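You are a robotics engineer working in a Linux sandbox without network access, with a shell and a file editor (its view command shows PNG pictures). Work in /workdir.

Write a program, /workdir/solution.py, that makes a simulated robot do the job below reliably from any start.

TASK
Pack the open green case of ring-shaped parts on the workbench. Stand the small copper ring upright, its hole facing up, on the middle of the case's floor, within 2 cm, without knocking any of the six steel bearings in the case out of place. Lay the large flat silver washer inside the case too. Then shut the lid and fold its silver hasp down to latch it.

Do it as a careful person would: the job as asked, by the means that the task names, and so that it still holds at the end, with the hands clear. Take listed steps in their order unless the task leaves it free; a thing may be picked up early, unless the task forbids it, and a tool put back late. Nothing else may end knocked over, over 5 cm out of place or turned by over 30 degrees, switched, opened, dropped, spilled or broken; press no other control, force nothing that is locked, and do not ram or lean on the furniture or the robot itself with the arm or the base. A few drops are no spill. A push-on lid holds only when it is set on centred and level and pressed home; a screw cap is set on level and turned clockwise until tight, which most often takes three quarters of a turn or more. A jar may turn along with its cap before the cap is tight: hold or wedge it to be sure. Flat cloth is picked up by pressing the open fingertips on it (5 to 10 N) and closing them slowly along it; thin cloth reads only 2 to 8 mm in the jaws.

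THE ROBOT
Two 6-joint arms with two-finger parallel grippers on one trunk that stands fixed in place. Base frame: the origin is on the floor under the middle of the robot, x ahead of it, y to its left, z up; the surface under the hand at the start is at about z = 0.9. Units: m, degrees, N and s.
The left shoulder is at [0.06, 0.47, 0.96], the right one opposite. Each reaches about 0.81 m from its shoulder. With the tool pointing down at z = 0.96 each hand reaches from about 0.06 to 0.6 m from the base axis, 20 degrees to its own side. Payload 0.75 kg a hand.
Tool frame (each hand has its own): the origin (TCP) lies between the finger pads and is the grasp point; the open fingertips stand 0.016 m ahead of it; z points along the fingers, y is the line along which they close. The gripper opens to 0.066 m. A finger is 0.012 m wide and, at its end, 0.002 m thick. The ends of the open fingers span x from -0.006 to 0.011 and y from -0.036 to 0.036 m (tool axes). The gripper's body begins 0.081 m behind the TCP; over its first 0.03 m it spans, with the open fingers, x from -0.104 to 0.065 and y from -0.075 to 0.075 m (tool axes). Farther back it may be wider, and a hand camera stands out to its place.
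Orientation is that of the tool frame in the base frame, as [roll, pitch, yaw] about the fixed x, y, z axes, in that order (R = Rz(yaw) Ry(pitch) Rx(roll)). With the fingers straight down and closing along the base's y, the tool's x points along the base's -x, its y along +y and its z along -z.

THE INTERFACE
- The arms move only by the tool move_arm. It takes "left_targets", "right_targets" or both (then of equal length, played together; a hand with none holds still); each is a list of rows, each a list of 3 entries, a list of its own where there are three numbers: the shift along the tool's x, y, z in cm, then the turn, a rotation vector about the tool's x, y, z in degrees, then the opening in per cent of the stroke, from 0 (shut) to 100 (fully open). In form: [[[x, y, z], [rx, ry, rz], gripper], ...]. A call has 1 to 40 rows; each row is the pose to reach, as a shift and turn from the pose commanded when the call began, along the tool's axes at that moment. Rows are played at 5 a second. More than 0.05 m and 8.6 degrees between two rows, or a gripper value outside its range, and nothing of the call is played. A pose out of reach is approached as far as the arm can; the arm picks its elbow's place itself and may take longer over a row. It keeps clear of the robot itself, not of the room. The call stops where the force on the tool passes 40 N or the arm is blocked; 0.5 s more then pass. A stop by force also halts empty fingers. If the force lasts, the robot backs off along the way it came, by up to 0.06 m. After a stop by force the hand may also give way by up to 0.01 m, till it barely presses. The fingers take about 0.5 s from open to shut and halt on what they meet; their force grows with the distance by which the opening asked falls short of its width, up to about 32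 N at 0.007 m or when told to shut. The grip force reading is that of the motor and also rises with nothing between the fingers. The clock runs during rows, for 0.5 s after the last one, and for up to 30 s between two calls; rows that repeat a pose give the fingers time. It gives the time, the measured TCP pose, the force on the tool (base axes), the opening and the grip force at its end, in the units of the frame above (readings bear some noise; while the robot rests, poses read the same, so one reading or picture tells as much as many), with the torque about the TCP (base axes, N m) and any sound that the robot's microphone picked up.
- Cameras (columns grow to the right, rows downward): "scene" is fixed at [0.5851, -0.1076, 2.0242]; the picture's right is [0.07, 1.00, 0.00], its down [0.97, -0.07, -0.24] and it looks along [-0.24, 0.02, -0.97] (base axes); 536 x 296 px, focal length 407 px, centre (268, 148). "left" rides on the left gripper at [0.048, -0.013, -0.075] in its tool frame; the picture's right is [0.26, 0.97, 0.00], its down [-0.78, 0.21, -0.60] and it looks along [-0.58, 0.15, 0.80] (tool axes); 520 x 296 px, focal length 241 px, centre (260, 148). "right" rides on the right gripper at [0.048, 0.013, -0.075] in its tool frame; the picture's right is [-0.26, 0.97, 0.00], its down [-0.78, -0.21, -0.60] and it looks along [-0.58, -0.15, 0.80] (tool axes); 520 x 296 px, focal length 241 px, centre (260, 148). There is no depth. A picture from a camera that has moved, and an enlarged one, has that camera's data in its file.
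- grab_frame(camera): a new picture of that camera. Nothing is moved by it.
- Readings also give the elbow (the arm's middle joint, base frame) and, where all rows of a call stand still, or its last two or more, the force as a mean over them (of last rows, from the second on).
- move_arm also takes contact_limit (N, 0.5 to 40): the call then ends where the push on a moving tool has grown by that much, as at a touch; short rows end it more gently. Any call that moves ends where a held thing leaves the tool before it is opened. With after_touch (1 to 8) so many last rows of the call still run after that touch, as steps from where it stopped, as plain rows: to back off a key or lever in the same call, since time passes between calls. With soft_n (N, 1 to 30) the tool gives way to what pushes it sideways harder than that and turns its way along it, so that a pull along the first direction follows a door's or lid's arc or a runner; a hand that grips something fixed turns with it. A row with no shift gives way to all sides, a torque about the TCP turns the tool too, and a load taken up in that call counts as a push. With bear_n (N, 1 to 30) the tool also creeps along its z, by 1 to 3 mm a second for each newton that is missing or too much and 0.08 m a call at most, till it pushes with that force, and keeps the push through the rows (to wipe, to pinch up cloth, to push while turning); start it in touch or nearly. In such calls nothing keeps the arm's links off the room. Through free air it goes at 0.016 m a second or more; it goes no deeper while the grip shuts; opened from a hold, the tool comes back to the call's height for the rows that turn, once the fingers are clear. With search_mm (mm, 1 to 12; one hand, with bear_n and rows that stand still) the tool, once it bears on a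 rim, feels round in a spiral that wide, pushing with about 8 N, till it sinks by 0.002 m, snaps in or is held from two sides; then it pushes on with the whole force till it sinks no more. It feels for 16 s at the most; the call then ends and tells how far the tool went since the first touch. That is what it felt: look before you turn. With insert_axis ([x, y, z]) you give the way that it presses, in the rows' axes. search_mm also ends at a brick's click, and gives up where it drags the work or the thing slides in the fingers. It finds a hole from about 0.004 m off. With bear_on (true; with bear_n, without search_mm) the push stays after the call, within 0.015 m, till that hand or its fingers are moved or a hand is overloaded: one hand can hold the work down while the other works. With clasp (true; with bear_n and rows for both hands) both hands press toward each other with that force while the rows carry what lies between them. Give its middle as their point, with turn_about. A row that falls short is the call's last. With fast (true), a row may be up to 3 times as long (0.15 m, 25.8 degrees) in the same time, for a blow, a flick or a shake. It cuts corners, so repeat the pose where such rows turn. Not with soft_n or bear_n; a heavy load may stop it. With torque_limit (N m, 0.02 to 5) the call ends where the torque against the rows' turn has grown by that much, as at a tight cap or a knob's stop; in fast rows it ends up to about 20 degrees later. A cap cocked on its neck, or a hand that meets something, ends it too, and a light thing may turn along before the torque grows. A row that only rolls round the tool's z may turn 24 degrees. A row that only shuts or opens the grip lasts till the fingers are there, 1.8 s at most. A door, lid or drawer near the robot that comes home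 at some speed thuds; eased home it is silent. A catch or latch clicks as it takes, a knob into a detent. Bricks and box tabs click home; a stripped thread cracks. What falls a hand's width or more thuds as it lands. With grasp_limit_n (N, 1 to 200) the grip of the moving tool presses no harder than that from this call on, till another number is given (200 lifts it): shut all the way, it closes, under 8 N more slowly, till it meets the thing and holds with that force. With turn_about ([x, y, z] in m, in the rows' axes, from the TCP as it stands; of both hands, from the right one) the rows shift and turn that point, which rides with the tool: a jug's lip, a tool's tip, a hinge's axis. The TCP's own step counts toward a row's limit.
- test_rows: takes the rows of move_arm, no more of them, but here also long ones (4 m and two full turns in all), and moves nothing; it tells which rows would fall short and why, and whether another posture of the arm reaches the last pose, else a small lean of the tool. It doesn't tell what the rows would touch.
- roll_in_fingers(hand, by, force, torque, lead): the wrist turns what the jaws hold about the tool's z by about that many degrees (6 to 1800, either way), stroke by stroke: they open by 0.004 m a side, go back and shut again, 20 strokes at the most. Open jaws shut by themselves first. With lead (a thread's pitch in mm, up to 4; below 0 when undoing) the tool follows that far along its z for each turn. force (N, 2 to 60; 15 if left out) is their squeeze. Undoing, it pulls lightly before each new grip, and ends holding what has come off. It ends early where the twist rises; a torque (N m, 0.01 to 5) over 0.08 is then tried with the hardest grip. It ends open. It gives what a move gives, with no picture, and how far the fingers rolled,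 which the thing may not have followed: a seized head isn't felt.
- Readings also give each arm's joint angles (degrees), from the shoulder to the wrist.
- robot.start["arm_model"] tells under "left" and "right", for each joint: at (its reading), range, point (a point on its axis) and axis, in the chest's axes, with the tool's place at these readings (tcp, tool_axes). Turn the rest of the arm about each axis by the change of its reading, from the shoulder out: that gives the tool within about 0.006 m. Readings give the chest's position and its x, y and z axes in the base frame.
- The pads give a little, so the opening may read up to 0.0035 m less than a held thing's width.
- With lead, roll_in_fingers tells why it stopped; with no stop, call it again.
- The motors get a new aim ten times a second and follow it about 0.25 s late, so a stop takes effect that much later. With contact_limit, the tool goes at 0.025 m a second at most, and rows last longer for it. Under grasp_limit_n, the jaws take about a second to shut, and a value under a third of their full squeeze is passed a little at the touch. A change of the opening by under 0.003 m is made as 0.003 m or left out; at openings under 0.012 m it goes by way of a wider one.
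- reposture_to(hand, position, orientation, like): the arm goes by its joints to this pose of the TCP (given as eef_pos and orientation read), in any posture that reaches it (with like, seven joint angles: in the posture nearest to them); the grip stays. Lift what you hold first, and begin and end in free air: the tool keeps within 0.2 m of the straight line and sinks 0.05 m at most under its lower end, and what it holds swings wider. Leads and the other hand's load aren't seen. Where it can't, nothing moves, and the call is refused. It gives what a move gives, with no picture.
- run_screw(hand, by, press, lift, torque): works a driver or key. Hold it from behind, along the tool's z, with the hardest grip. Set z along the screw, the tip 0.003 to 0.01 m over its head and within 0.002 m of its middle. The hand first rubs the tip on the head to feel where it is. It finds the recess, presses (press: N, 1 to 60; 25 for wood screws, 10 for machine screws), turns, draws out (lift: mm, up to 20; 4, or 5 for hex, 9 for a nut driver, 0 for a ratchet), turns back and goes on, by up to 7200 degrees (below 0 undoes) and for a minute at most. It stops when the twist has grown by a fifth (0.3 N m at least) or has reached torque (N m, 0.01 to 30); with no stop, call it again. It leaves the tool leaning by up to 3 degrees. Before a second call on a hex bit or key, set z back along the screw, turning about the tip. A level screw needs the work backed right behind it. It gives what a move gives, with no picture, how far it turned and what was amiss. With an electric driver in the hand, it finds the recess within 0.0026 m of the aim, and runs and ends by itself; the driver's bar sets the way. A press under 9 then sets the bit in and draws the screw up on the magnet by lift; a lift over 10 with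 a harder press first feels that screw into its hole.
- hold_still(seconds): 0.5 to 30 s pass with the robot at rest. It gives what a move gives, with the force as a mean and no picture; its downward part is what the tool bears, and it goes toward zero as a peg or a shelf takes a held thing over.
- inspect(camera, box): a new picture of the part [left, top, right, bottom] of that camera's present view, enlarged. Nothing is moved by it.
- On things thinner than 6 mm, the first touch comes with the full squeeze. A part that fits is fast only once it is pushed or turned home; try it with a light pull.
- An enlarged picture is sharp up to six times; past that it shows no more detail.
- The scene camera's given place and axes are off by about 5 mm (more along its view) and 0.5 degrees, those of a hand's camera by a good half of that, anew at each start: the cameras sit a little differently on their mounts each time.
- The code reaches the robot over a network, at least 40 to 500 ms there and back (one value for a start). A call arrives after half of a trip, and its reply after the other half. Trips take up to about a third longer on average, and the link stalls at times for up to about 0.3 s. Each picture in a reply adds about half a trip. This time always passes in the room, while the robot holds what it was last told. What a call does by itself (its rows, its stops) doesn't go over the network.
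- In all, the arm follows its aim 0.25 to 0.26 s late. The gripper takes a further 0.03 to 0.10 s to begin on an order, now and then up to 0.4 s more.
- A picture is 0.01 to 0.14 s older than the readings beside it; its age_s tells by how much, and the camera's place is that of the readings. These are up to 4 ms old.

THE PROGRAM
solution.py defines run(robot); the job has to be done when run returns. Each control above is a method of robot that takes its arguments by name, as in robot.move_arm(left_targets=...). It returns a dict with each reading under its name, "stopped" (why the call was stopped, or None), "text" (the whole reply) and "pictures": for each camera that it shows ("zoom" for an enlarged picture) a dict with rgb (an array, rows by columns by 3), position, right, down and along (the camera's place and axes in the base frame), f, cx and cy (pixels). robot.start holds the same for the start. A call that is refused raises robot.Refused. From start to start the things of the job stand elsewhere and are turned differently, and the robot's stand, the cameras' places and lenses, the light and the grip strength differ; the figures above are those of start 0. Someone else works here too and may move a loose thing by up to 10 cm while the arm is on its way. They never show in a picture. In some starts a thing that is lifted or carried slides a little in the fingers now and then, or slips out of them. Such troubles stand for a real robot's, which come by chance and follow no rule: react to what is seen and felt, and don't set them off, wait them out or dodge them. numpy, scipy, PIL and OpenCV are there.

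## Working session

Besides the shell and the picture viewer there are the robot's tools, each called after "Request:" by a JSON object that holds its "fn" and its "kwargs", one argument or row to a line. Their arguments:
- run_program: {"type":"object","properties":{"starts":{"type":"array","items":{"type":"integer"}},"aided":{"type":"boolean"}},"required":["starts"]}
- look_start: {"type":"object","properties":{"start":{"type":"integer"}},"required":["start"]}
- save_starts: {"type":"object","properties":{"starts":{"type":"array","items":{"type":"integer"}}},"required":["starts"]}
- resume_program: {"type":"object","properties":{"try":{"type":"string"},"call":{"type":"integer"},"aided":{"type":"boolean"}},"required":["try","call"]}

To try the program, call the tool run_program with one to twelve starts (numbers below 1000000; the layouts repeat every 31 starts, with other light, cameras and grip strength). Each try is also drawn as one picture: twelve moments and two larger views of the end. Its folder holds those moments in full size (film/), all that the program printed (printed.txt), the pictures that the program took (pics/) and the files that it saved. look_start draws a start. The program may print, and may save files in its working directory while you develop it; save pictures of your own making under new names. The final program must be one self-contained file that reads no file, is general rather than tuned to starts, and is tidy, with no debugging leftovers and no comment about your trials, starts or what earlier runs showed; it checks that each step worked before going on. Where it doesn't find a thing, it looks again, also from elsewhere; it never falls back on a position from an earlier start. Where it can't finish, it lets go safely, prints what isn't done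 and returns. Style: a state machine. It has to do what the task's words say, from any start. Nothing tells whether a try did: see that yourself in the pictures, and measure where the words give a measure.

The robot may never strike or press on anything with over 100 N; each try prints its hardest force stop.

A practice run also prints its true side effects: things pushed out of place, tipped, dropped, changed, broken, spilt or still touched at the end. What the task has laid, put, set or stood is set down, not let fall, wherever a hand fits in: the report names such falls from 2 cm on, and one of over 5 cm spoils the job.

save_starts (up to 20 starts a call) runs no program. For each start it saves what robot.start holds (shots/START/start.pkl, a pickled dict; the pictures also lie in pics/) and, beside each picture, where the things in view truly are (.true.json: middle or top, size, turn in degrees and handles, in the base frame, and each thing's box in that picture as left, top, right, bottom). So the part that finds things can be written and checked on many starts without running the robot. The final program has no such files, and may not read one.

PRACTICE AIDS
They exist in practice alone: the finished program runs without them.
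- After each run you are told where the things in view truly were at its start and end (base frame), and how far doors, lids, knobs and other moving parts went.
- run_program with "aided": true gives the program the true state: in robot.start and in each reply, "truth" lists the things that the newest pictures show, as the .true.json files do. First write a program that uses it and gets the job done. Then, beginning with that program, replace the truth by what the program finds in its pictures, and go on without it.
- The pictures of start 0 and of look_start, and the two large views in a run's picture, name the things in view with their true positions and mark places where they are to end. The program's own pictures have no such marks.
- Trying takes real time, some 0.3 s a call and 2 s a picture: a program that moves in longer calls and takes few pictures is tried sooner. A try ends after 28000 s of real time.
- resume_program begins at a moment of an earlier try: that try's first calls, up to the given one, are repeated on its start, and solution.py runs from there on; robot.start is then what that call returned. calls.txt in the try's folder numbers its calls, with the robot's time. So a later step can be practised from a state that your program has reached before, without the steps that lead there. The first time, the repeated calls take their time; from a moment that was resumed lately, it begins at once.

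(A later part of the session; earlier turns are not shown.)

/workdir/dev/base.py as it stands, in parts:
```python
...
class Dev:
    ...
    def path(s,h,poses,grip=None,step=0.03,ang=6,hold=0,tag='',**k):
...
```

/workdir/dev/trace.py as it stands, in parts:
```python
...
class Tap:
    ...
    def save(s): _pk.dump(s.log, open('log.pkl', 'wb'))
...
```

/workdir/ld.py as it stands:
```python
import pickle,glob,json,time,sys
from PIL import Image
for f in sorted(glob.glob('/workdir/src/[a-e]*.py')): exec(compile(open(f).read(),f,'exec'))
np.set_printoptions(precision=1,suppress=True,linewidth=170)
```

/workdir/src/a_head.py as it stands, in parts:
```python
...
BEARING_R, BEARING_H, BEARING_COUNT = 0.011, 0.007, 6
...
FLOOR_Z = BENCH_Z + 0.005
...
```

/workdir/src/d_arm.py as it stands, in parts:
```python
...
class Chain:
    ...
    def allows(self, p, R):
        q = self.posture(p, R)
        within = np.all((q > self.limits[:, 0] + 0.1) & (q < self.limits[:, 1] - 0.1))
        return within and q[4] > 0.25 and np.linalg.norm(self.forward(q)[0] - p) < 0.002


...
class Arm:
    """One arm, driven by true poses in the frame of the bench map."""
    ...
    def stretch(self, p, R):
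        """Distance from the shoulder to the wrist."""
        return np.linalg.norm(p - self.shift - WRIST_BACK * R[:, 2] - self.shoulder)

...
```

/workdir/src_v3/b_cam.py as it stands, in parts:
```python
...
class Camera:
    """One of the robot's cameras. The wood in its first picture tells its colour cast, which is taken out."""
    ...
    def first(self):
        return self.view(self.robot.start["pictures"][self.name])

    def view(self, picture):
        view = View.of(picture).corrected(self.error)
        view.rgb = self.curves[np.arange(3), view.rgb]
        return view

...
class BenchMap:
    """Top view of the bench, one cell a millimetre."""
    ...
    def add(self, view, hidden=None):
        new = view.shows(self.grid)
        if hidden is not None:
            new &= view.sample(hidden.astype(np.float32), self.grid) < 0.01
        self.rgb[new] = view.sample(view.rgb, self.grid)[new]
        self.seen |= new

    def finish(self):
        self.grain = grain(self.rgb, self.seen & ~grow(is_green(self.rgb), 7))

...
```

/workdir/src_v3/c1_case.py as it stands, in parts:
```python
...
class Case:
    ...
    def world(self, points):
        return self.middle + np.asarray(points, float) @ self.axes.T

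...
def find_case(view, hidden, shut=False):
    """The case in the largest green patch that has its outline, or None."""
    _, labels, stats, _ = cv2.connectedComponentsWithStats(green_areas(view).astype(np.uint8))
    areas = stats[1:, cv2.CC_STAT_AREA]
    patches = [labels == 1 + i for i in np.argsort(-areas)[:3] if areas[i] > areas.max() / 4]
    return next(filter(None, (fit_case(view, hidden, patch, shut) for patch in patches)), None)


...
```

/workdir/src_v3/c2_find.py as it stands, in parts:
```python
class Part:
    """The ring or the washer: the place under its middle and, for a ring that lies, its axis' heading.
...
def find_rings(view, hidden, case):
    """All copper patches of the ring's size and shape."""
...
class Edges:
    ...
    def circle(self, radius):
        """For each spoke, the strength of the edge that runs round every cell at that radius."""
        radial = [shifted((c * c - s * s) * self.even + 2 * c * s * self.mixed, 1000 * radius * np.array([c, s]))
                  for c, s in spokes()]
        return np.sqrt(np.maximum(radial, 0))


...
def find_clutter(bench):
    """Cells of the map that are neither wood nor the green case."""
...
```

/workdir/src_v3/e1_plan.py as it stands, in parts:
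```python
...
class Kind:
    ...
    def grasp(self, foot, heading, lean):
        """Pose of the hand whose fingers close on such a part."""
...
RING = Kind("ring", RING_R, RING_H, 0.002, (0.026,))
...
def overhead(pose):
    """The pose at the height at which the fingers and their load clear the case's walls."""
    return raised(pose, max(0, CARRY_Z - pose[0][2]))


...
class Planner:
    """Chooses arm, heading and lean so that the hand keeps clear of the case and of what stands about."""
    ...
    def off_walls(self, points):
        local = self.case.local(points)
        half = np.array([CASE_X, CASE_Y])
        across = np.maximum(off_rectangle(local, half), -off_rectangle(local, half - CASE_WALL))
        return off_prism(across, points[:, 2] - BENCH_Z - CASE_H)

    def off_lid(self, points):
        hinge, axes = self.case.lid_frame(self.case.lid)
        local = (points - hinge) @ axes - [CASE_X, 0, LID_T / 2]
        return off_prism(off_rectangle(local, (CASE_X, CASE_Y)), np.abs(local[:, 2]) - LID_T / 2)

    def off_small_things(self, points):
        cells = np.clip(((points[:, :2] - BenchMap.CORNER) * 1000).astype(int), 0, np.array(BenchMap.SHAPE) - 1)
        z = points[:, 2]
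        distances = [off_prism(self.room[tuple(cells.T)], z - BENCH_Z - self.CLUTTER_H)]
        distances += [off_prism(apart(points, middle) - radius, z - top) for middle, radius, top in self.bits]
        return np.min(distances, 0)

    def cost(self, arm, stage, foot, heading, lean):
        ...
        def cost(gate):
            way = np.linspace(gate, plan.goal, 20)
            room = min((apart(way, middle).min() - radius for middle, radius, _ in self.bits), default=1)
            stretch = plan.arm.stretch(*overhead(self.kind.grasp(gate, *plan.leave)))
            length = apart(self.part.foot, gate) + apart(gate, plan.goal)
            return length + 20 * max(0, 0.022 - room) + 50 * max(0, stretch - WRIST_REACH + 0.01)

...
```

```bash
cd /workdir && ls shots/1 shots/1/pics; grep -l ferrule shots/{1,32,63}/pics/* ; python - <<'E'
import json,glob,os,re
# all shots / runs of layout 1
print([s for s in os.listdir('shots') if int(s)%31==1])
print([s for s in os.listdir('runs') if int(s.split('start')[1])%31==1])
E
cat > t_ring1.py <<'E'
exec(open('/workdir/ld.py').read())
np.set_printoptions(precision=3)
def load(p):
    d=json.load(open(p[:-4]+'.json')); d['rgb']=np.array(Image.open(p).convert('RGB')); return d
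class R: pass
run=sys.argv[1]
r=R(); r.start={'pictures':{k:load(run+'/pics/000_%s.png'%k) for k in('scene','left','right')}}
cams={k:Camera(r,k) for k in('scene','left','right')}; f0=cams['scene'].first.f
case=None
for p in sorted(glob.glob(run+'/pics/*.png')):
    name=p[-12:-4].split('_')[-1]; d=load(p)
    v=cams['scene' if name=='zoom' else name].view(d); hid=np.zeros(v.rgb.shape[:2],bool); m=v.f/f0
    if case is None and name=='zoom' and 1.7<m<1.9: case=find_case(v,hid)
    if case is None: continue
    print(os.path.basename(p) if 0 else p.split('/')[-1],'%.1f'%m,[(q.foot,q.lying,round(q.clarity,2)) for q in find_rings(v,hid,case)])
E
python t_ring1.py runs/053_start265516 2>&1 | grep -v '\[\]' | head -70
```

```text
shots/1:
pics
start.pkl

shots/1/pics:
000_left.json
000_left.png
000_left.true.json
000_right.json
000_right.png
000_right.true.json
000_scene.json
000_scene.png
000_scene.true.json
['63', '567890', '32', '1']
['045_start156', '033_start1', '042_start310001', '031_start156', '014_start1', '035_start7007', '009_start1', '008_start1', '053_start265516', '002_start1', '013_start1', '010_start1', '034_start1']
004_zoom.png 1.8 [(array([ 0.502, -0.226,  0.9  ]), None, np.float32(6.24))]
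005_zoom.png 1.8 [(array([ 0.501, -0.227,  0.9  ]), None, np.float32(6.27))]
010_zoom.png 2.7 [(array([ 0.501, -0.226,  0.9  ]), None, np.float32(10.06))]
013_zoom.png 1.8 [(array([ 0.502, -0.226,  0.9  ]), None, np.float32(6.16))]
014_zoom.png 6.0 [(array([ 0.501, -0.226,  0.9  ]), None, np.float32(9.98))]
023_right.png 0.7 [(array([ 0.493, -0.213,  0.9  ]), None, np.float32(3.52))]
025_zoom.png 3.0 [(array([ 0.502, -0.226,  0.9  ]), None, np.float32(10.03))]
026_zoom.png 1.8 [(array([ 0.502, -0.226,  0.9  ]), None, np.float32(5.73))]
027_zoom.png 6.0 [(array([ 0.502, -0.226,  0.9  ]), None, np.float32(10.2))]
030_right.png 0.7 [(array([ 0.51 , -0.212,  0.9  ]), None, np.float32(2.27))]
032_right.png 0.7 [(array([ 0.574, -0.191,  0.9  ]), None, np.float32(4.45))]
046_right.png 0.7 [(array([ 0.556, -0.189,  0.9  ]), None, np.float32(3.81))]
059_right.png 0.7 [(array([ 0.556, -0.19 ,  0.9  ]), None, np.float32(3.7))]
072_right.png 0.7 [(array([ 0.556, -0.19 ,  0.9  ]), None, np.float32(3.77))]
085_right.png 0.7 [(array([ 0.556, -0.189,  0.9  ]), None, np.float32(3.68))]
098_right.png 0.7 [(array([ 0.556, -0.19 ,  0.9  ]), None, np.float32(3.59))]
111_right.png 0.7 [(array([ 0.556, -0.19 ,  0.9  ]), None, np.float32(3.44))]
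123_right.png 0.7 [(array([ 0.556, -0.19 ,  0.9  ]), None, np.float32(3.8))]
136_right.png 0.7 [(array([ 0.556, -0.19 ,  0.9  ]), None, np.float32(3.62))]
143_right.png 0.7 [(array([ 0.55 , -0.186,  0.9  ]), None, np.float32(2.46))]
163_left.png 0.7 [(array([0.594, 0.306, 0.9  ]), 90, np.float64(1.36))]
175_left.png 0.7 [(array([0.613, 0.331, 0.9  ]), 95, np.float64(1.5))]
189_left.png 0.7 [(array([0.612, 0.331, 0.9  ]), 100, np.float64(1.57))]
192_left.png 0.7 [(array([0.594, 0.306, 0.9  ]), 95, np.float64(1.4))]
203_right.png 0.7 [(array([0.567, 0.296, 0.9  ]), 75, np.float64(1.26))]
207_right.png 0.7 [(array([ 0.556, -0.19 ,  0.9  ]), None, np.float32(3.39))]
209_right.png 0.7 [(array([ 0.551, -0.186,  0.9  ]), None, np.float32(2.52))]
225_left.png 0.7 [(array([0.586, 0.313, 0.9  ]), 90, np.float64(1.42))]
228_left.png 0.7 [(array([0.612, 0.331, 0.9  ]), 85, np.float64(1.7))]
230_left.png 0.7 [(array([0.595, 0.306, 0.9  ]), 90, np.float64(1.34))]
232_left.png 0.7 [(array([0.621, 0.324, 0.9  ]), 95, np.float64(1.25))]
245_right.png 0.7 [(array([ 0.556, -0.19 ,  0.9  ]), None, np.float32(3.67))]
247_right.png 0.7 [(array([ 0.55 , -0.185,  0.9  ]), None, np.float32(2.61))]
```

```bash
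cd /workdir && python - <<'E'
from PIL import Image
r='runs/053_start265516/pics/'
ims=[Image.open(r+n).convert('RGB').resize((780,440)) for n in('027_zoom.png','030_right.png','032_right.png','046_right.png','036_zoom.png','048_zoom.png')]
W=Image.new('RGB',(1560,1320))
for i,m in enumerate(ims): W.paste(m,((i%2)*780,(i//2)*440))
W.save('my/f265516.png')
E
```

```text
(no output)
```

View /workdir/my/f265516.png

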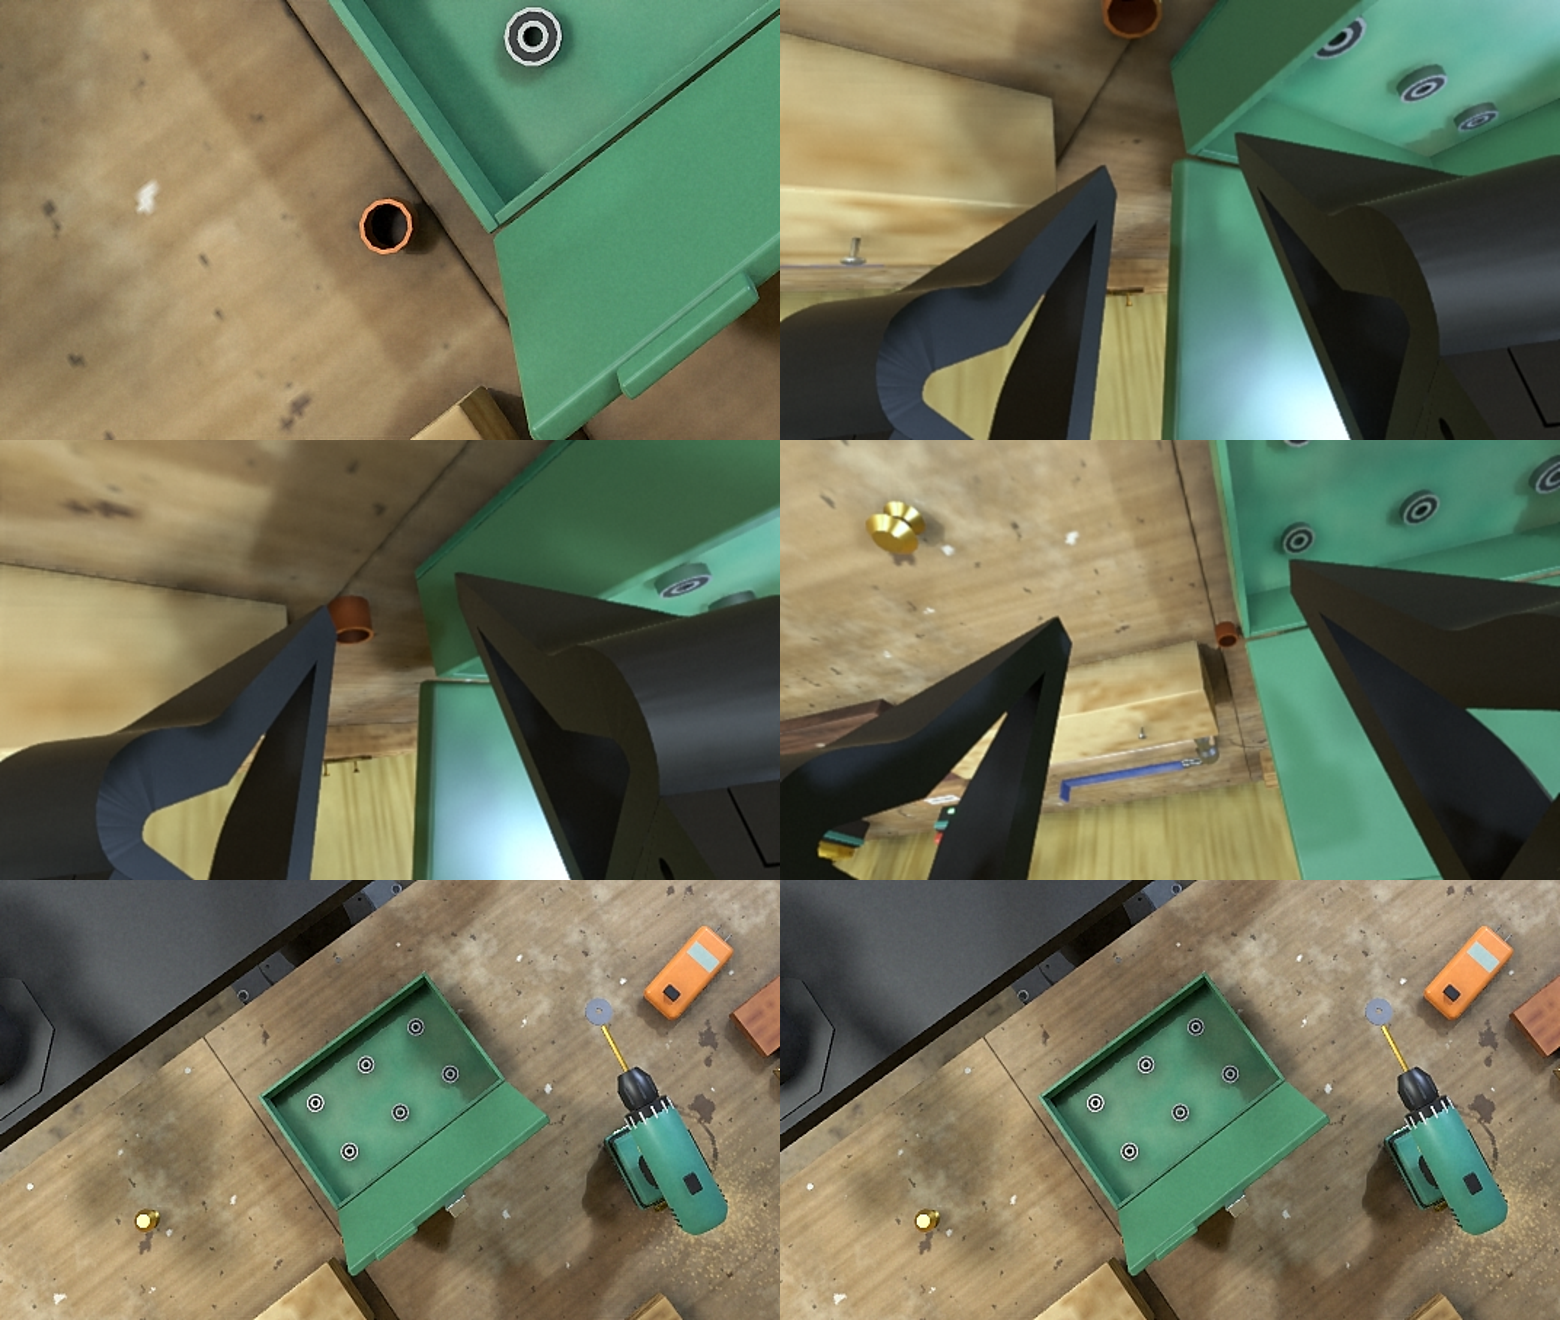

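```bash
cd /workdir && cat src/d_arm.py; sed -n 1,60p src/c1_case.py; cat t_plan.py; cat dev/trace.py; ls dev
```

```text
# ---------------------------------------------------------------- arms

def finger_solids(opening, length):
    """The last length of both fingers (tool axes)."""
    solids = []
    for side in (-1, 1):
        parts = []
        for back, thick in ((0.0, 0.002), (min(length, 0.03), 0.002 + 0.56 * min(length, 0.03)),
                            (length, 0.002 + min(0.56 * length, 0.03))):
            half = TIP_HALF + 0.175 * back
            parts.append(box((TIP[0] - half, TIP[0] + half), side * (opening / 2 + np.array([0, thick])),
                             (TIP[2] - back,)))
        solids.append(np.concatenate(parts))
    return solids


def hand_solids(p, R, opening):
    """Fingers, their rail, the bracket, the camera and the motor."""
    parts = finger_solids(opening, 0.06) + [
        box((-0.02, 0.025), np.array([-1, 1]) * (opening / 2 + 0.038), (-0.081, -0.044)),
        box((-0.03, 0.036), (-0.075, 0.075), (-0.11, -0.081)),
        box((-0.118, -0.03), (-0.024, 0.024), (-0.15, -0.085)),
        box((0.036, 0.065), (-0.035, 0.035), (-0.1, -0.063)),
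        box((-0.035, 0.035), (-0.035, 0.035), (-0.23, -0.11))]
    return [p + part @ R.T for part in parts]


class Chain:
    """Kinematics of one arm."""

    def __init__(self, model, chest):
        self.used = [i for i, axis in enumerate(model["axis"]) if np.any(axis)]
        self.zero = np.radians(model["at"])[self.used]
        self.limits = np.radians(model["range"])[self.used]
        self.axes = np.array([unit(np.array(model["axis"][i])) for i in self.used])
        self.points = np.array(model["point"])[self.used] + chest
        self.tcp = np.array(model["tcp"]) + chest
        self.tool = Rot.from_matrix(np.transpose(model["tool_axes"])).as_matrix()

    def forward(self, q):
        """TCP, tool axes, the joints' points and the Jacobian."""
        R, t, axes, points = np.eye(3), np.zeros(3), [], []
        for axis, point, Q in zip(self.axes, self.points, rotmat(self.axes * (q - self.zero)[:, None])):
            axes.append(R @ axis)
            points.append(R @ point + t)
            t, R = t + R @ (point - Q @ point), R @ Q
        tcp, axes, points = R @ self.tcp + t, np.array(axes), np.array(points)
        return tcp, R @ self.tool, points, np.vstack([np.cross(axes, tcp - points).T, axes.T])

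    def inverse(self, p, R, q):
        for _ in range(12):
            tcp, axes, _, J = self.forward(q)
            miss = np.r_[p - tcp, rotvec(R @ axes.T)]
            if np.abs(miss).max() < 2e-5:
                break
            q = q + np.clip(np.linalg.solve(J.T @ J + 2e-5 * np.eye(6), J.T @ miss), -0.4, 0.4)
        return q, J

    def posture(self, p, R):
        """Joint angles for a pose, with the elbow up and the wrist bent forward."""
        wrist = p - WRIST_BACK * R[:, 2] - self.points[1]
        swing = np.arctan2(wrist[1], wrist[0]) * self.axes[0][2]
        q = np.array([swing, 0.3, 1.4, 0.0, 1.2, 0.0])
        q[5] = rotvec(R @ self.forward(q)[1].T) @ self.forward(q)[3][3:, 5]
        for _ in range(3):
            q, _ = self.inverse(p, R, q)
        if q[4] < 0:
            q = q + [0, 0, 0, np.pi, -2 * q[4], np.pi]
        return (q + np.pi) % (2 * np.pi) - np.pi

    def allows(self, p, R):
        q = self.posture(p, R)
        within = np.all((q > self.limits[:, 0] + 0.1) & (q < self.limits[:, 1] - 0.1))
        return within and q[4] > 0.25 and np.linalg.norm(self.forward(q)[0] - p) < 0.002


class Offset:
    """Shift and turn from a hand's reading to its true pose on the map.

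    It is put down to an offset in each joint and to the map's own shift and turn, fitted to all looks so far.
    """
    SPREAD = np.r_[np.radians([0.2, 0.4, 0.7, 1.8, 1.5, 1.8]), 0.02, 0.02, 0.003, 0.01]
    NOISE = np.repeat([0.001, 0.004], 3)

    def __init__(self, chain):
        self.chain = chain
        self.weight, self.evidence = np.diag(self.SPREAD ** -2.0), np.zeros(10)
        self.causes, self.unexplained = np.zeros(10), np.zeros(6)

    def effects(self, q):
        tcp, _, _, J = self.chain.forward(q)
        return np.c_[J, np.eye(6, 3), np.r_[np.cross(UP, tcp), UP]]

    def at(self, q):
        offset = self.effects(q) @ self.causes + self.unexplained
        return offset[:3], rotmat(offset[3:])

    def learn(self, q, shift, twist):
        offset, effects = np.r_[shift, rotvec(twist)], self.effects(q)
        self.weight += effects.T / self.NOISE ** 2 @ effects
        self.evidence += effects.T / self.NOISE ** 2 @ offset
        self.causes = np.linalg.solve(self.weight, self.evidence)
        self.unexplained = offset - effects @ self.causes


class Arm:
    """One arm, driven by true poses in the frame of the bench map."""

    def __init__(self, robot, side, bench):
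        self.robot, self.side, self.bench = robot, side, bench
        self.chain = Chain(robot.start["arm_model"][side], np.array(robot.start["chest position"]))
        self.shoulder, self.offset, self.placed_at = self.chain.points[1], Offset(self.chain), None
        self.take_in(robot.start)
        self.aim, self.adrift = self.read, False
        self.rest = (self.shoulder + [0.15, 0, 0.2], tool_axes(0, 0))
        self.grip, self.taken_at = self.opening, None
        self.way, self.trim = np.zeros(6), np.zeros(6)
        self.camera = Camera(robot, side)
        given, (p, R) = self.camera.first, self.read
        self.mount = (R.T @ (given.pos - p), R.T @ given.axes)
        self.mount_known = False
        self.calibrate_mount(given)

    def take_in(self, reply):
        side = self.side
        self.read = (np.array(reply[side + "_eef_pos"], float), turn("xyz", reply[side + "_orientation"]))
        self.joints = np.radians(reply[side + "_joint angles"])[self.chain.used]
        self.shift, self.twist = self.offset.at(self.joints)
        self.opening, self.upthrust = reply[side + "_opening"], reply[side + "_contact_force"][2]

    @property
    def pose(self):
        return self.read[0] + self.shift, self.twist @ self.read[1]

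    @property
    def is_gripping(self):
        return self.grip == 0 and self.opening > 0.006

    def solids(self):
        joints = self.chain.forward(self.joints)[2] + self.shift
        cube = box(*[(-0.045, 0.045)] * 3)
        links = [np.vstack([a + cube, b + cube]) for a, b in zip(joints, joints[1:])]
        return hand_solids(*self.pose, self.opening) + links

    def stretch(self, p, R):
        """Distance from the shoulder to the wrist."""
        return np.linalg.norm(p - self.shift - WRIST_BACK * R[:, 2] - self.shoulder)

    def bearing_of(self, point):
        return np.degrees(np.arctan2(*(point - self.shoulder)[1::-1]))

    def calibrate_mount(self, view):
        """Find the camera's true place on the hand from the outline of the fingertips."""
        view = view.placed(*self.mount)
        tips = finger_solids(self.opening, 0.012)
        near = grow(view.cover(tips), 41)
        red = view.rgb[..., 0]
        level = 0.5 * (np.percentile(red[near], 8) + np.percentile(red[near], 70))
        pixels = outline_of(enlarge(red, 3) < level, 3)
        pixels = pixels[near[tuple(pixels.round().astype(int).T[::-1])]][::2]
        if len(pixels) < 50:
            return
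        fingers = finger_solids(self.opening, 0.03)
        offset, miss = fit_outline(view, pixels, lambda x: [f - x for f in fingers], np.zeros(3), 0.001, (6, 2, 0.7))
        if np.mean(miss < 1.0) > 0.6 and np.linalg.norm(offset) < 0.013:
            self.mount, self.mount_known = (self.mount[0] + offset, self.mount[1]), True

    def hand_view(self, view):
        p, R = self.pose
        return view.placed(p + R @ self.mount[0], R @ self.mount[1])

    def unhidden(self, view):
        """Pixels of the hand's camera that the fingers leave free."""
        bulk = [box((-0.02, 0.03), side * (self.opening / 2 + np.array([0, 0.04])), (-0.06, -0.04)) for side in (-1, 1)]
        return ~grow(view.placed(*self.mount).cover(finger_solids(self.opening, 0.06) + bulk), 9)

    def look(self):
        """Take a picture and correct the hand's pose by it, if it shows enough of the bench."""
        view = self.camera.grab()
        if not self.mount_known and self.opening > 0.03:
            self.calibrate_mount(view)
        free = self.unhidden(view) & ~grow(is_green(view.rgb), 7)
        moved = np.inf if self.placed_at is None else (
            np.linalg.norm(self.read[0] - self.placed_at[0])
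            + 0.2 * np.linalg.norm(rotvec(self.read[1] @ self.placed_at[1].T)))
        doubt = np.minimum([0.016, 0.08], np.array([0.001, 0.004]) + moved * np.array([0.025, 0.1]))
        fix = self.bench.register(self.hand_view(view), free, self.pose[0], doubt)
        if fix is not None:
            self.shift, self.twist, self.placed_at = self.shift + fix[:3], rotmat(fix[3:]) @ self.twist, self.read
            self.offset.learn(self.joints, self.shift, self.twist)
        return self.hand_view(view)

    def lead(self, reach):
        """Joint angles by which the command runs ahead, against the joints' friction."""
        lead = 0.15 * self.way
        lead[1] = -4.1 * reach if self.way[1] < 0 else -0.1
        lead[2] = -0.5 if self.way[2] < 0 else 0.2
        return np.radians(lead) + self.trim

    def commands(self, poses, step):
        """Commanded poses, one a row, that take the hand through the true poses.

        The TCP goes straight; over a wide turn the tool turns as even motions of the joints would turn it.
        """
        p0, R0 = self.read
        q, _ = self.chain.inverse(p0, R0, self.joints)
        result = []
        for p, R in poses:
            wide = np.linalg.norm(rotvec(R0.T @ R)) > 0.5
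            q0, q1 = q, self.chain.posture(p - self.shift, R)
            shift, twist = self.offset.at(q1)
            p, R = p - shift, twist.T @ R
            swing = rotvec(R0.T @ R)
            angle = max(np.linalg.norm(swing), wide * np.abs(q1 - q0).max())
            count = int(max(np.linalg.norm(p - p0) / step, angle / min(4 * step, 0.125))) + 1
            for t in np.arange(1, count + 1) / count:
                pt = p0 + t * (p - p0)
                Rt = self.chain.forward(q0 + t * (q1 - q0))[1] if wide and t < 1 else R0 @ rotmat(t * swing)
                wrist = pt - WRIST_BACK * Rt[:, 2] - self.shoulder
                pt = pt - unit(wrist) * max(0, np.linalg.norm(wrist) - WRIST_REACH - 0.005)
                last, (q, J) = q, self.chain.inverse(pt, Rt, q)
                self.way = np.where(np.abs(q - last) > 0.001, np.sign(q - last), self.way)
                ahead = J @ self.lead(np.linalg.norm((pt - self.shoulder)[:2]))
                result.append((pt + ahead[:3], rotmat(ahead[3:]) @ Rt))
            p0, R0 = p, R
        return result

    def play(self, commands, **options):
        """Send commanded poses as rows. False if the call was cut short."""
        rows, (p0, R0) = [], self.aim
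        for p, R in commands:
            swing = rotvec(R0.T @ R)
            count = int(max(np.linalg.norm(p - p0) / 0.045, np.linalg.norm(swing) / 0.14)) + 1
            rows += [(p0 + t * (p - p0), R0 @ rotmat(t * swing)) for t in np.arange(1, count + 1) / count]
            p0, R0 = p, R
        percent = float(np.clip(100 * self.grip / STROKE, 0, 100))
        for first in range(0, len(rows), 40):
            part, (p0, R0) = rows[first:first + 40], self.aim
            targets = [[(R0.T @ (p - p0) * 100).tolist(), np.degrees(rotvec(R0.T @ R)).tolist(), percent]
                       for p, R in part]
            reply = self.robot.move_arm(**{self.side + "_targets": targets}, **options)
            self.take_in(reply)
            self.aim = part[-1]
            if reply["stopped"] or "out of reach" in reply["text"]:
                self.aim, self.way, self.trim, self.adrift = self.read, np.zeros(6), np.zeros(6), True
                return False
        return True

    def move(self, *poses, step=0.025, **options):
        commands = self.commands(poses, step)
        return self.play(commands + commands[-1:], **options)

    def touch_down(self, pose, friction):
        """Sink to the pose and on, till the force rises over what the joints' friction gave on the way down."""
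        for depth in np.arange(0, 0.018, 0.0025):
            if not self.move((pose[0] - depth * UP, pose[1]), step=0.004):
                return False
            if self.upthrust > friction + TOUCH_N:
                break
        return True

    def press_line(self):
        """Down, and a little toward the shoulder, as the soft arm spreads under a load."""
        return unit(-UP - 0.12 * turn("z", self.bearing_of(self.read[0]))[:, 0])

    def bear_down(self, newtons):
        """Press, and keep pressing till the hand is moved."""
        self.adrift = True
        axis = self.aim[1].T @ self.press_line()
        self.play([self.aim] * 8, bear_n=newtons, bear_on=True, insert_axis=axis.tolist())

    def is_bearing(self):
        return self.side + "_still pressing with" in self.robot.hold_still(seconds=0.5)

    def ease_off(self):
        """Lift the hand from a press, whose command may have crept 0.08 m into the work."""
        self.move((self.pose[0] - 0.11 * self.press_line(), self.pose[1]), step=0.012)

    def anchor(self):
        """In free air, make the commanded pose known again after a stop or a press has shifted it."""
        if self.adrift:
            p, R = self.read
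            angles = Rot.from_matrix(R).as_euler("xyz", degrees=True)
            self.take_in(self.robot.reposture_to(hand=self.side, position=p.tolist(), orientation=angles.tolist()))
            self.aim, self.way, self.trim, self.adrift = (p, R), np.zeros(6), np.zeros(6), False

    def settle(self, p, R, within=0.002, tries=3):
        """Work off what the soft joints leave between the hand and the pose, in free air."""
        for _ in range(tries):
            here, axes = self.pose
            miss = np.r_[p - here, rotvec(R @ axes.T)]
            if np.linalg.norm(miss * [1, 1, 0.3, 0.1, 0.1, 0.1]) < within:
                break
            J = self.chain.forward(self.joints)[3]
            change = np.linalg.solve(J.T @ J + 2e-5 * np.eye(6), J.T @ miss)
            gain = np.where(change * self.way < 0, 0.4, 0.9)
            self.trim = np.clip(self.trim + gain * change, -0.025, 0.025)
            if not self.move((p, R)):
                return False
        return True

    def set_grip(self, opening, **options):
        self.grip = opening
        return self.play([self.aim] * 2, **options)


# ---------------------------------------------------------------- finding things

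class Case:
    """The case: its middle, its yaw and the lid's angle (degrees). Its own x points to the hinge."""

    def __init__(self, x, y, yaw, lid=0.0):
        self.middle, self.yaw, self.lid = np.array([x, y, 0.0]), yaw, lid
        self.axes = turn("z", yaw)

    def world(self, points):
        return self.middle + np.asarray(points, float) @ self.axes.T

    def local(self, points):
        return (np.asarray(points, float) - self.middle) @ self.axes

    def lid_frame(self, angle):
        """Hinge point and axes: from the hinge to the free edge, along the hinge, out of the lid's top."""
        a = np.radians(angle)
        axes = np.array([[-np.cos(a), 0, np.sin(a)], [0, 1, 0], [np.sin(a), 0, np.cos(a)]])
        return self.world([CASE_X, 0, BENCH_Z + CASE_H]), self.axes @ axes

    def solids(self):
        hinge, axes = self.lid_frame(self.lid)
        return [self.world(box((-CASE_X, CASE_X), (-CASE_Y, CASE_Y), (BENCH_Z, BENCH_Z + CASE_H))),
                hinge + box((0, 2 * CASE_X), (-CASE_Y, CASE_Y), (0, LID_T)) @ axes.T]

    def hasp_solids(self, angle):
        parts = (box((-0.001, 0), (-0.0115, 0.0115), (-HASP_LENGTH, 0)),
                 box((-0.010, 0), (-0.009, 0.009), (-HASP_LENGTH, 0.002 - HASP_LENGTH)))
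        return [self.world(HASP_PIVOT + part @ turn("y", angle).T) for part in parts]

    def holds(self, points, margin=0.0):
        return np.all(np.abs(self.local(points)[..., :2]) + CASE_WALL + margin < [CASE_X, CASE_Y], -1)

    def ground(self, point):
        return FLOOR_Z if self.holds(point) else BENCH_Z


def green_areas(view):
    return ~without_specks(~is_green(view.rgb), 3)


def open_outline(patch, hidden):
    pixels = outline_of(enlarge(patch.astype(np.float32), 2) > 0.5, 2)
    return pixels[~hidden[tuple(pixels.round().astype(int).T[::-1])]]


def find_case(view, hidden, shut=False):
    """The case in the largest green patch that has its outline, or None."""
    _, labels, stats, _ = cv2.connectedComponentsWithStats(green_areas(view).astype(np.uint8))
    areas = stats[1:, cv2.CC_STAT_AREA]
    patches = [labels == 1 + i for i in np.argsort(-areas)[:3] if areas[i] > areas.max() / 4]
    return next(filter(None, (fit_case(view, hidden, patch, shut) for patch in patches)), None)


def fit_case(view, hidden, patch, shut):
    """Fit the case's outline to the patch; None if it does not fit."""
    pixels = open_outline(patch, hidden)
    x, y, _ = view.on_level(np.argwhere(patch).mean(0)[::-1], BENCH_Z + CASE_H)
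    if shut:
exec(open('ld.py').read())
for s in range(31):
    st=pickle.load(open(f'shots/{s}/start.pkl','rb')); b=BenchMap(); v=View.of(st['pictures']['scene']); rb=type('R',(),{'start':st}); arms=[Arm(rb,x,b) for x in('left','right')]
    T={}
    for f in glob.glob(f'shots/{s}/pics/*.true.json'):
        d=json.load(open(f)); d=d if isinstance(d,list) else [x for x in d.values() if isinstance(x,list)][0]
        for t in d:
            if 'centre' in t: T[t['name']]=t
    y0=T['bearing case hasp']['centre'][1] if 'bearing case hasp' in T else T['bearing case']['centre'][1]; c=Case(0.45,y0,0,110); clutter=(apart(b.grid,np.array([0.4,y0-0.33,0]))<0.015)
    bits=[(c.world([x,y,0]),BEARING_R,FLOOR_Z+BEARING_H) for x in(-0.04,0.035) for y in(-0.08,0,0.08)]; out=f'{s} y0={y0}'
    t=time.time()
    for kind,name,goal in((RING,'copper ferrule',c.world([0,0,FLOOR_Z])),(WASHER,'fender washer',c.world([-0.002,0.05,FLOOR_Z]))):
        if name not in T: out+=' | ?'; continue
        part=Part(T[name]['centre'][:2]+[0.9]); out+=f' | {part.foot[:2].round(2).tolist()}'
        for _ in range(2):
            p=Planner(arms,c,0.55,clutter,bits+([(c.middle,RING_R,FLOOR_Z+RING_H)] if kind is WASHER else []),kind,part,[]).plan(goal)
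            if p is None: out+=' NONE'; break
            out+=f' {p.arm.side[0]} {p.cost:.1f} {p.take} {p.leave[0]} g{np.round(c.local(p.gate)[:2]*1000).astype(int).tolist()} L{np.round(np.array(p.lifts)*1000).astype(int).tolist()}'
            if p.goal is goal: break
            out+=f' via {p.goal[:2].round(2).tolist()}'; part=Part(p.goal)
    print(out,'%.1fs'%(time.time()-t))


# ---- development only
import pickle as _pk, traceback as _tb
np.set_printoptions(precision=1, suppress=True, linewidth=170)
_T = []
def tr(*a): _T.append(' '.join(str(x) for x in a))
class Tap:
    def __init__(s, robot):
        s._r = robot; s.start = robot.start; s.Refused = robot.Refused; s.log = [('start', {}, robot.start)]; s.last = robot.start; s.seen = {}
    def __getattr__(s, name):
        def f(**k):
            try: r = getattr(s._r, name)(**k)
            except s.Refused as e: tr('   ! REFUSED', name, e); s.log.append((name, k, {'refused': str(e)})); raise
            s.log.append((name, k, r))
            if 't' in r: s.last = r
            for t in r.get('truth', []):
                key = t['name'] + (str(np.round(np.array(t['centre'][:2]) / 0.012).astype(int)) if 'ball' in t['name'] else '')
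                if any(w in t['name'] for w in ('ferrule', 'fender', 'case')) and 'centre' in t:
                    v = (np.round(np.array(t['centre']) * 1000).astype(int).tolist(), t.get('now', ''), t.get('tilt', ''))
                    if 'hasp' in key or 'lid' in key: v = round(t.get('now', 0))
                    if s.seen.get(key) != v: s.seen[key] = v; tr('   = truth', len(s.log) - 1, key, v)
            odd = [l for l in r['text'].split('\n') if not l.startswith(('left_', 'right_', 'chest', 't:', 'taken', 'left joints', 'right joints')) and 'times; it has' not in l]
            if odd: tr('   !', len(s.log) - 1, odd)
            return r
        return f
    def save(s): _pk.dump(s.log, open('log.pkl', 'wb'))
def _f(x):
    if isinstance(x, Part): return 'Part(%s %s %.2f)' % (x.foot * 1000, x.lying if x.lying is None else round(x.lying), x.clarity)
    if isinstance(x, Plan): return 'Plan(%.1f %s %s %s %s)' % (x.cost, x.arm.side, np.round(x.take), np.round(x.leave), str(np.r_[x.gate[:2], x.goal] * 1000) + ' lifts ' + str(np.round(np.array(x.lifts) * 1000).astype(int)))
    if isinstance(x, Case): return 'Case(%s %.1f %.1f)' % (x.middle[:2] * 1000, x.yaw, x.lid)
    if isinstance(x, Kind): return x.name
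    if isinstance(x, list): return '[' + ', '.join(map(_f, x)) + ']'
    if isinstance(x, np.ndarray): return str(x * 1000)
    return str(x)
_tap = [None]
def _wrap(owner, name, extra=None):
    f = owner[name] if isinstance(owner, dict) else getattr(owner, name)
    def g(*a, **k):
        r = f(*a, **k); tr(len(_tap[0].log) - 1, 't%.0f' % _tap[0].last['t'], name, extra(a, r) if extra else _f(r)); return r
    if isinstance(owner, dict): owner[name] = g
    else: setattr(owner, name, g)
for _n in ('survey', 'place_ring', 'place_washer', 'shut_lid', 'latch', 'take', 'carry', 'set_down', 'bearings_in_place', 'parts_in_place', 'lid_is_shut', 'case_has_moved', 'hold_lid'): _wrap(Job, _n)
_wrap(Job, 'stroke_hasp', lambda a, r: 'fold_hasp %s %.1f %s' % (r, a[2] * 1000, _f(a[0].case)))
_wrap(Job, 'sightings', lambda a, r: a[1].name + ' ' + _f(r)); _wrap(Planner, 'plan')
for _n in ('find_case', 'find_hasp', 'camera_error'): _wrap(globals(), _n)
_wrap(globals(), 'find_bearings', lambda a, r: [np.round(b[:2] * 1000).astype(int).tolist() for b in r])
_wrap(Arm, 'look', lambda a, r: '%s %s %s %s mount %s' % (a[0].side, a[0].placed_at is not None and a[0].placed_at[0] is a[0].read[0], a[0].shift * 1000, np.degrees(rotvec(a[0].twist)), a[0].mount_known))
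_wrap(Arm, 'move', lambda a, r: '%s %s to %s err %s %.1f F %s open %.1f' % (a[0].side[0], r, a[-1][0] * 1000, (a[0].pose[0] - a[-1][0]) * 1000, np.degrees(np.linalg.norm(rotvec(a[0].pose[1] @ a[-1][1].T))), np.array(_tap[0].last[a[0].side + '_contact_force']), a[0].opening * 1000))
_wrap(Arm, 'set_grip', lambda a, r: 'open %.1f' % (a[0].opening * 1000)); _wrap(Arm, 'bear_down', lambda a, r: '%s %s' % (a[0].pose[0] * 1000, _tap[0].last[a[0].side + '_contact_force']))
_run = run
def run(robot):
    _tap[0] = t = Tap(robot)
    try: _run(t)
    except Exception: tr(_tb.format_exc()); raise
    finally: t.save(); open('trace.txt', 'w').write('\n'.join(_T) + '\n')
base.py
e1.py
e2.py
e3.py
e4.py
e5.py
e6.py
e7.py
e8.py
e9.py
h1.py
h2.py
kin.py
lidonly.py
offring.py
reg.py
trace.py
```

```bash
cd /workdir && sed -n 120,230p src/b_cam.py; nproc; python verify.py 053_start2[0-57-9] 2>&1 | tail -12; python verify.py 053_start269 2>&1 | tail -2
```

```text
    if not contours:
        return np.zeros((0, 2))
    points = np.concatenate(contours)[:, 0]
    inner = np.all((points > 0) & (points < np.array(mask.shape[::-1]) - 1), 1)
    return (points[inner] + 0.5) / fine - 0.5


def enlarge(image, fine):
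    return cv2.resize(image, None, fx=fine, fy=fine, interpolation=cv2.INTER_CUBIC)


def grain(rgb, valid):
    """Fine texture of a top view, free of light and shade."""
    light, weight = tones(rgb)[0], valid.astype(np.float32)

    def blur(sigma):
        return cv2.GaussianBlur(light * weight, (0, 0), sigma) / (cv2.GaussianBlur(weight, (0, 0), sigma) + 1e-4)
    return np.clip(blur(1.0) - blur(5.0), -0.15, 0.15) * weight


class BenchMap:
    """Top view of the bench, one cell a millimetre."""
    CORNER, SHAPE, PATCH = np.array([0.2, -0.62]), (520, 1240), 12

    def __init__(self):
        self.grid = level_grid(self.CORNER, self.SHAPE, BENCH_Z)
        self.rgb = np.zeros(self.SHAPE + (3,), np.uint8)
        self.seen = np.zeros(self.SHAPE, bool)
        self.grain = np.zeros(self.SHAPE, np.float32)

    def add(self, view, hidden=None):
        new = view.shows(self.grid)
        if hidden is not None:
            new &= view.sample(hidden.astype(np.float32), self.grid) < 0.01
        self.rgb[new] = view.sample(view.rgb, self.grid)[new]
        self.seen |= new

    def finish(self):
        self.grain = grain(self.rgb, self.seen & ~grow(is_green(self.rgb), 7))

    def matches(self, view, free, reach):
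        """Pixels of the view, and the places on the bench whose grain they show."""
        half = self.PATCH
        middle = (view.pos[:2] + 0.05 * view.axes[:2, 2] - self.CORNER) * 1000
        (i0, j0), (i1, j1) = (np.clip(middle + d, 0, self.SHAPE).astype(int) for d in (-200, 200))
        grid = self.grid[i0:i1, j0:j1]
        ray = grid - view.pos
        valid = view.shows(grid) & (view.sample(free.astype(np.float32), grid) > 0.99)
        valid &= -ray[..., 2] > 0.45 * np.linalg.norm(ray, axis=-1)
        seen = grain(view.sample(cv2.GaussianBlur(view.rgb, (0, 0), 0.6), grid), valid)
        filled = cv2.boxFilter(valid.astype(np.float32), -1, (2 * half + 1,) * 2, borderType=cv2.BORDER_CONSTANT)
        pixels, places = [], []
        for i, j in np.argwhere(filled[half:-half:8, half:-half:8] > 0.85) * 8:
            a, b = max(0, i0 + i - reach), max(0, j0 + j - reach)
            window = self.grain[a:i0 + i + 2 * half + reach + 1, b:j0 + j + 2 * half + reach + 1]
            score = cv2.matchTemplate(window, seen[i:i + 2 * half + 1, j:j + 2 * half + 1], cv2.TM_CCOEFF_NORMED)
            peak = sharp_peak(score)
            if peak is not None:
                pixels.append(view.pixels(grid[i + half, j + half]))
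                places.append(self.CORNER + (peak + [a + half, b + half]) / 1000)
        return np.reshape(pixels, (-1, 2)), np.reshape(places, (-1, 2))

    def register(self, view, free, pivot, doubt):
        """Shift and turn about pivot that set the view right, or None; doubt is (m, rad) of the guess."""
        prior = np.diag(1 / np.repeat(doubt, 3) ** 2)
        x = np.zeros(6)

        def moved(x):
            R = rotmat(x[3:])
            return view.placed(pivot + x[:3] + R @ (view.pos - pivot), R @ view.axes)

        def misses(x):
            return moved(x).on_level(pixels, BENCH_Z)[:, :2] - places

        for reach, slacks in ((int(8 + 2500 * doubt[0]), (0.005, 0.003, 0.0015)), (8, (0.0015,)), (4, (0.0007,))):
            pixels, places = self.matches(moved(x), free, reach)
            if len(pixels) < 15:
                return None
            if reach > 8:
                miss = misses(x)
                x[:2] -= miss[np.argmax((np.linalg.norm(miss[:, None] - miss, axis=2) < 0.005).sum(1))]
            for slack in np.repeat(slacks, 4):
                miss = misses(x)
                weight = 0.5 / slack / (1 + (miss ** 2).sum(1, keepdims=True) / slack ** 2)
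                J = np.stack([((misses(x + 1e-5 * d) - miss) * weight).ravel() / 1e-5 for d in np.eye(6)], 1)
                x = x - np.linalg.solve(J.T @ J + prior, J.T @ (miss * weight).ravel() + prior @ x)
        good = np.linalg.norm(misses(x), axis=1) < 0.001
        return x if good.sum() >= 15 and good.mean() > 0.6 else None


def sharp_peak(score):
    """Place of a correlation's peak, if that is high and sharp both ways."""
    i, j = np.unravel_index(np.argmax(score), score.shape)
    if score[i, j] < 0.6 or not (0 < i < score.shape[0] - 1 and 0 < j < score.shape[1] - 1):
        return None
    n = score[i - 1:i + 2, j - 1:j + 2].astype(float)
    mixed = (n[0, 2] + n[2, 0] - n[0, 0] - n[2, 2]) / 4
    bend = np.array([[2 * n[1, 1] - n[0, 1] - n[2, 1], mixed], [mixed, 2 * n[1, 1] - n[1, 0] - n[1, 2]]])
    if np.linalg.eigvalsh(bend)[0] < 0.012:
        return None
    return np.array([i, j]) + np.linalg.solve(bend, [(n[2, 1] - n[0, 1]) / 2, (n[1, 2] - n[1, 0]) / 2])


2
211554 087 096 ring [2.  1.9] 3 mm upright washer [ 1.1 51. ] bearings 6 off pattern 1.4 moved 1.0
212202 083 093 ring [ 0.4 -0.9] 1 mm upright washer [ 1. 42.] bearings 6 off pattern 1.0 moved 2.8
217137 084 093 ring [1.5 1.9] 2 mm upright washer [-3. 46.] bearings 6 off pattern 1.0 moved 2.0
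218711 089 098 ring [1.1 1.1] 2 mm upright washer [-2.2 47. ] bearings 6 off pattern 1.4 moved 1.0
229848 113 122 ring [3.  2.5] 4 mm upright washer [-1.4 49. ] bearings 6 off pattern 1.1 moved 3.2
230121 110 119 ring [ 1.2 -4.1] 4 mm upright washer [-0.7 43. ] bearings 6 off pattern 1.4 moved 1.0
270642 088 097 ring [ 1.1 -1.2] 2 mm upright washer [-3.1 46. ] bearings 6 off pattern 0.0 moved 1.0
272308 108 117 ring [1.1 0.3] 1 mm upright washer [-0.3 48. ] bearings 6 off pattern 1.0 moved 0.0
292314 125 135 ring [-0.   1.8] 2 mm upright washer [ 2.2 50. ] bearings 6 off pattern 0.0 moved 1.4
269054 105 115 ring [4.6 1.1] 5 mm upright washer [ 1.  47.5] bearings 6 off pattern 1.8 moved 0.0
```

```bash
cd /workdir && cat > t_corner.py <<'E'
exec(open('/workdir/ld.py').read())
def load(p):
    d=json.load(open(p[:-4]+'.json')); d['rgb']=np.array(Image.open(p).convert('RGB')); return d
class R: pass
def setup(run,shot):
    st=pickle.load(open(f'shots/{shot}/start.pkl','rb')); b=BenchMap(); rb=type('R',(),{'start':st}); arms=[Arm(rb,x,b) for x in('left','right')]
    r=R(); r.start={'pictures':{'scene':load(run+'/pics/000_scene.png')}}; cam=Camera(r,'scene'); f0=cam.first.f; case=None
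    for p in sorted(glob.glob(run+'/pics/0[01]*_zoom.png')):
        v=cam.view(load(p)); m=v.f/f0; hid=np.zeros(v.rgb.shape[:2],bool)
        if 1.7<m<1.9 and case is None: case=find_case(v,hid)
        if 2.6<m<2.9: b.add(v,hid)
    b.finish()
    return arms,case,b,find_clutter(b)
if __name__=='__main__' and len(sys.argv)==1:
    arms,c,b,clutter=setup('runs/053_start265516',1)
    print(c.middle*1000,c.yaw,c.lid)
    im=b.rgb.copy(); im[clutter]=(255,0,255); cv2.circle(im,(int((-0.19+0.62)*1000),356),10,(255,255,0),1); Image.fromarray(im[::-1,::-1]).save('my/clut.png')
    bits=[(c.world([x,y,0]),BEARING_R,FLOOR_Z+BEARING_H) for x in(-0.04,0.035) for y in(-0.08,0,0.08)]
    part=Part([0.556,-0.19,0.9]); P=Planner(arms,c,c.middle[0]+0.1,clutter,bits,RING,part,[])
    for arm in arms:
      for lean in (-45,-35,-25,0,18,25,35,45,55,62,70):
        res=[]
        for h in range(0,360,5):
            k=P.cost(arm,'take',part.foot,h,lean)
            if k<np.inf: res.append((k,h))
        for k,h in sorted(res)[:2]:
            p,Rm=RING.grasp(part.foot,h,lean); pts=p+P.clouds['take']@Rm.T; body=pts[P.clouds['take'][:,2]<-0.04]; high=overhead((p,Rm))[0]
            way=np.vstack([pts]+[body+high-p-[bk,0,0] for bk in(0,0.03,0.06)])
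            print(arm.side,lean,h,'%.1f'%k,'walls %.0f lid %.0f lidway %.0f small %.0f body %.0f beyond %.1f stretch %.0f'%(P.off_walls(pts).min()*1e3,P.off_lid(pts).min()*1e3,P.off_lid(way).min()*1e3,P.off_small_things(pts[pts[:,2]<0.96]).min()*1e3,(body[:,2].min()-0.9)*1e3,2500*(np.maximum(pts[:,0]-P.back,0)*np.minimum(pts[:,2]-0.9,0.15)).max(),arm.stretch(high,Rm)*1e3),arm.chain.allows(p,Rm))
E
python t_corner.py
```

```text
[444.6 -62.7   0. ] 0.6519344865661599 108.93188958235159
right -45 285 103.1 walls 3 lid 6 lidway 4 small 3 body -7 beyond 36.1 stretch 576 True
right -45 280 103.4 walls 2 lid 7 lidway 4 small 3 body -7 beyond 30.0 stretch 564 True
right -35 280 73.1 walls 1 lid -0 lidway -1 small 8 body 20 beyond 29.8 stretch 573 True
right -35 275 74.9 walls -1 lid 0 lidway 0 small 6 body 20 beyond 28.9 stretch 563 True
right -25 160 71.0 walls 2 lid -6 lidway -6 small 10 body 46 beyond 12.1 stretch 555 True
right -25 155 76.8 walls 2 lid -6 lidway -6 small 7 body 46 beyond 12.6 stretch 561 True
right 18 345 85.6 walls 4 lid -5 lidway -5 small 15 body 56 beyond 34.8 stretch 570 True
right 18 340 88.6 walls 6 lid -6 lidway -6 small 13 body 56 beyond 34.7 stretch 574 True
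right 25 340 89.7 walls 2 lid -6 lidway -6 small 10 body 51 beyond 31.5 stretch 558 True
right 25 335 93.5 walls 2 lid -6 lidway -6 small 8 body 51 beyond 31.3 stretch 564 True
right 35 105 86.6 walls 2 lid -5 lidway -5 small 12 body 36 beyond 32.9 stretch 584 True
right 35 100 97.0 walls 1 lid -6 lidway -6 small 8 body 36 beyond 29.8 stretch 574 True
right 45 20 74.5 walls -3 lid -0 lidway -0 small 4 body 20 beyond 13.6 stretch 457 True
right 45 15 77.8 walls -3 lid -1 lidway -1 small 4 body 20 beyond 13.0 stretch 460 True
right 55 100 62.6 walls 3 lid 4 lidway 4 small 0 body 3 beyond 29.7 stretch 555 True
right 55 25 64.5 walls -3 lid 7 lidway 7 small 1 body 3 beyond 5.0 stretch 423 False
right 62 95 122.9 walls 2 lid 22 lidway 22 small 0 body -9 beyond 23.7 stretch 535 True
right 62 100 123.9 walls 4 lid 22 lidway 22 small 0 body -9 beyond 29.9 stretch 550 True
right 70 95 189.2 walls 3 lid 24 lidway 24 small 0 body -23 beyond 20.8 stretch 528 True
right 70 100 194.9 walls 4 lid 25 lidway 25 small 0 body -23 beyond 26.6 stretch 545 True
```

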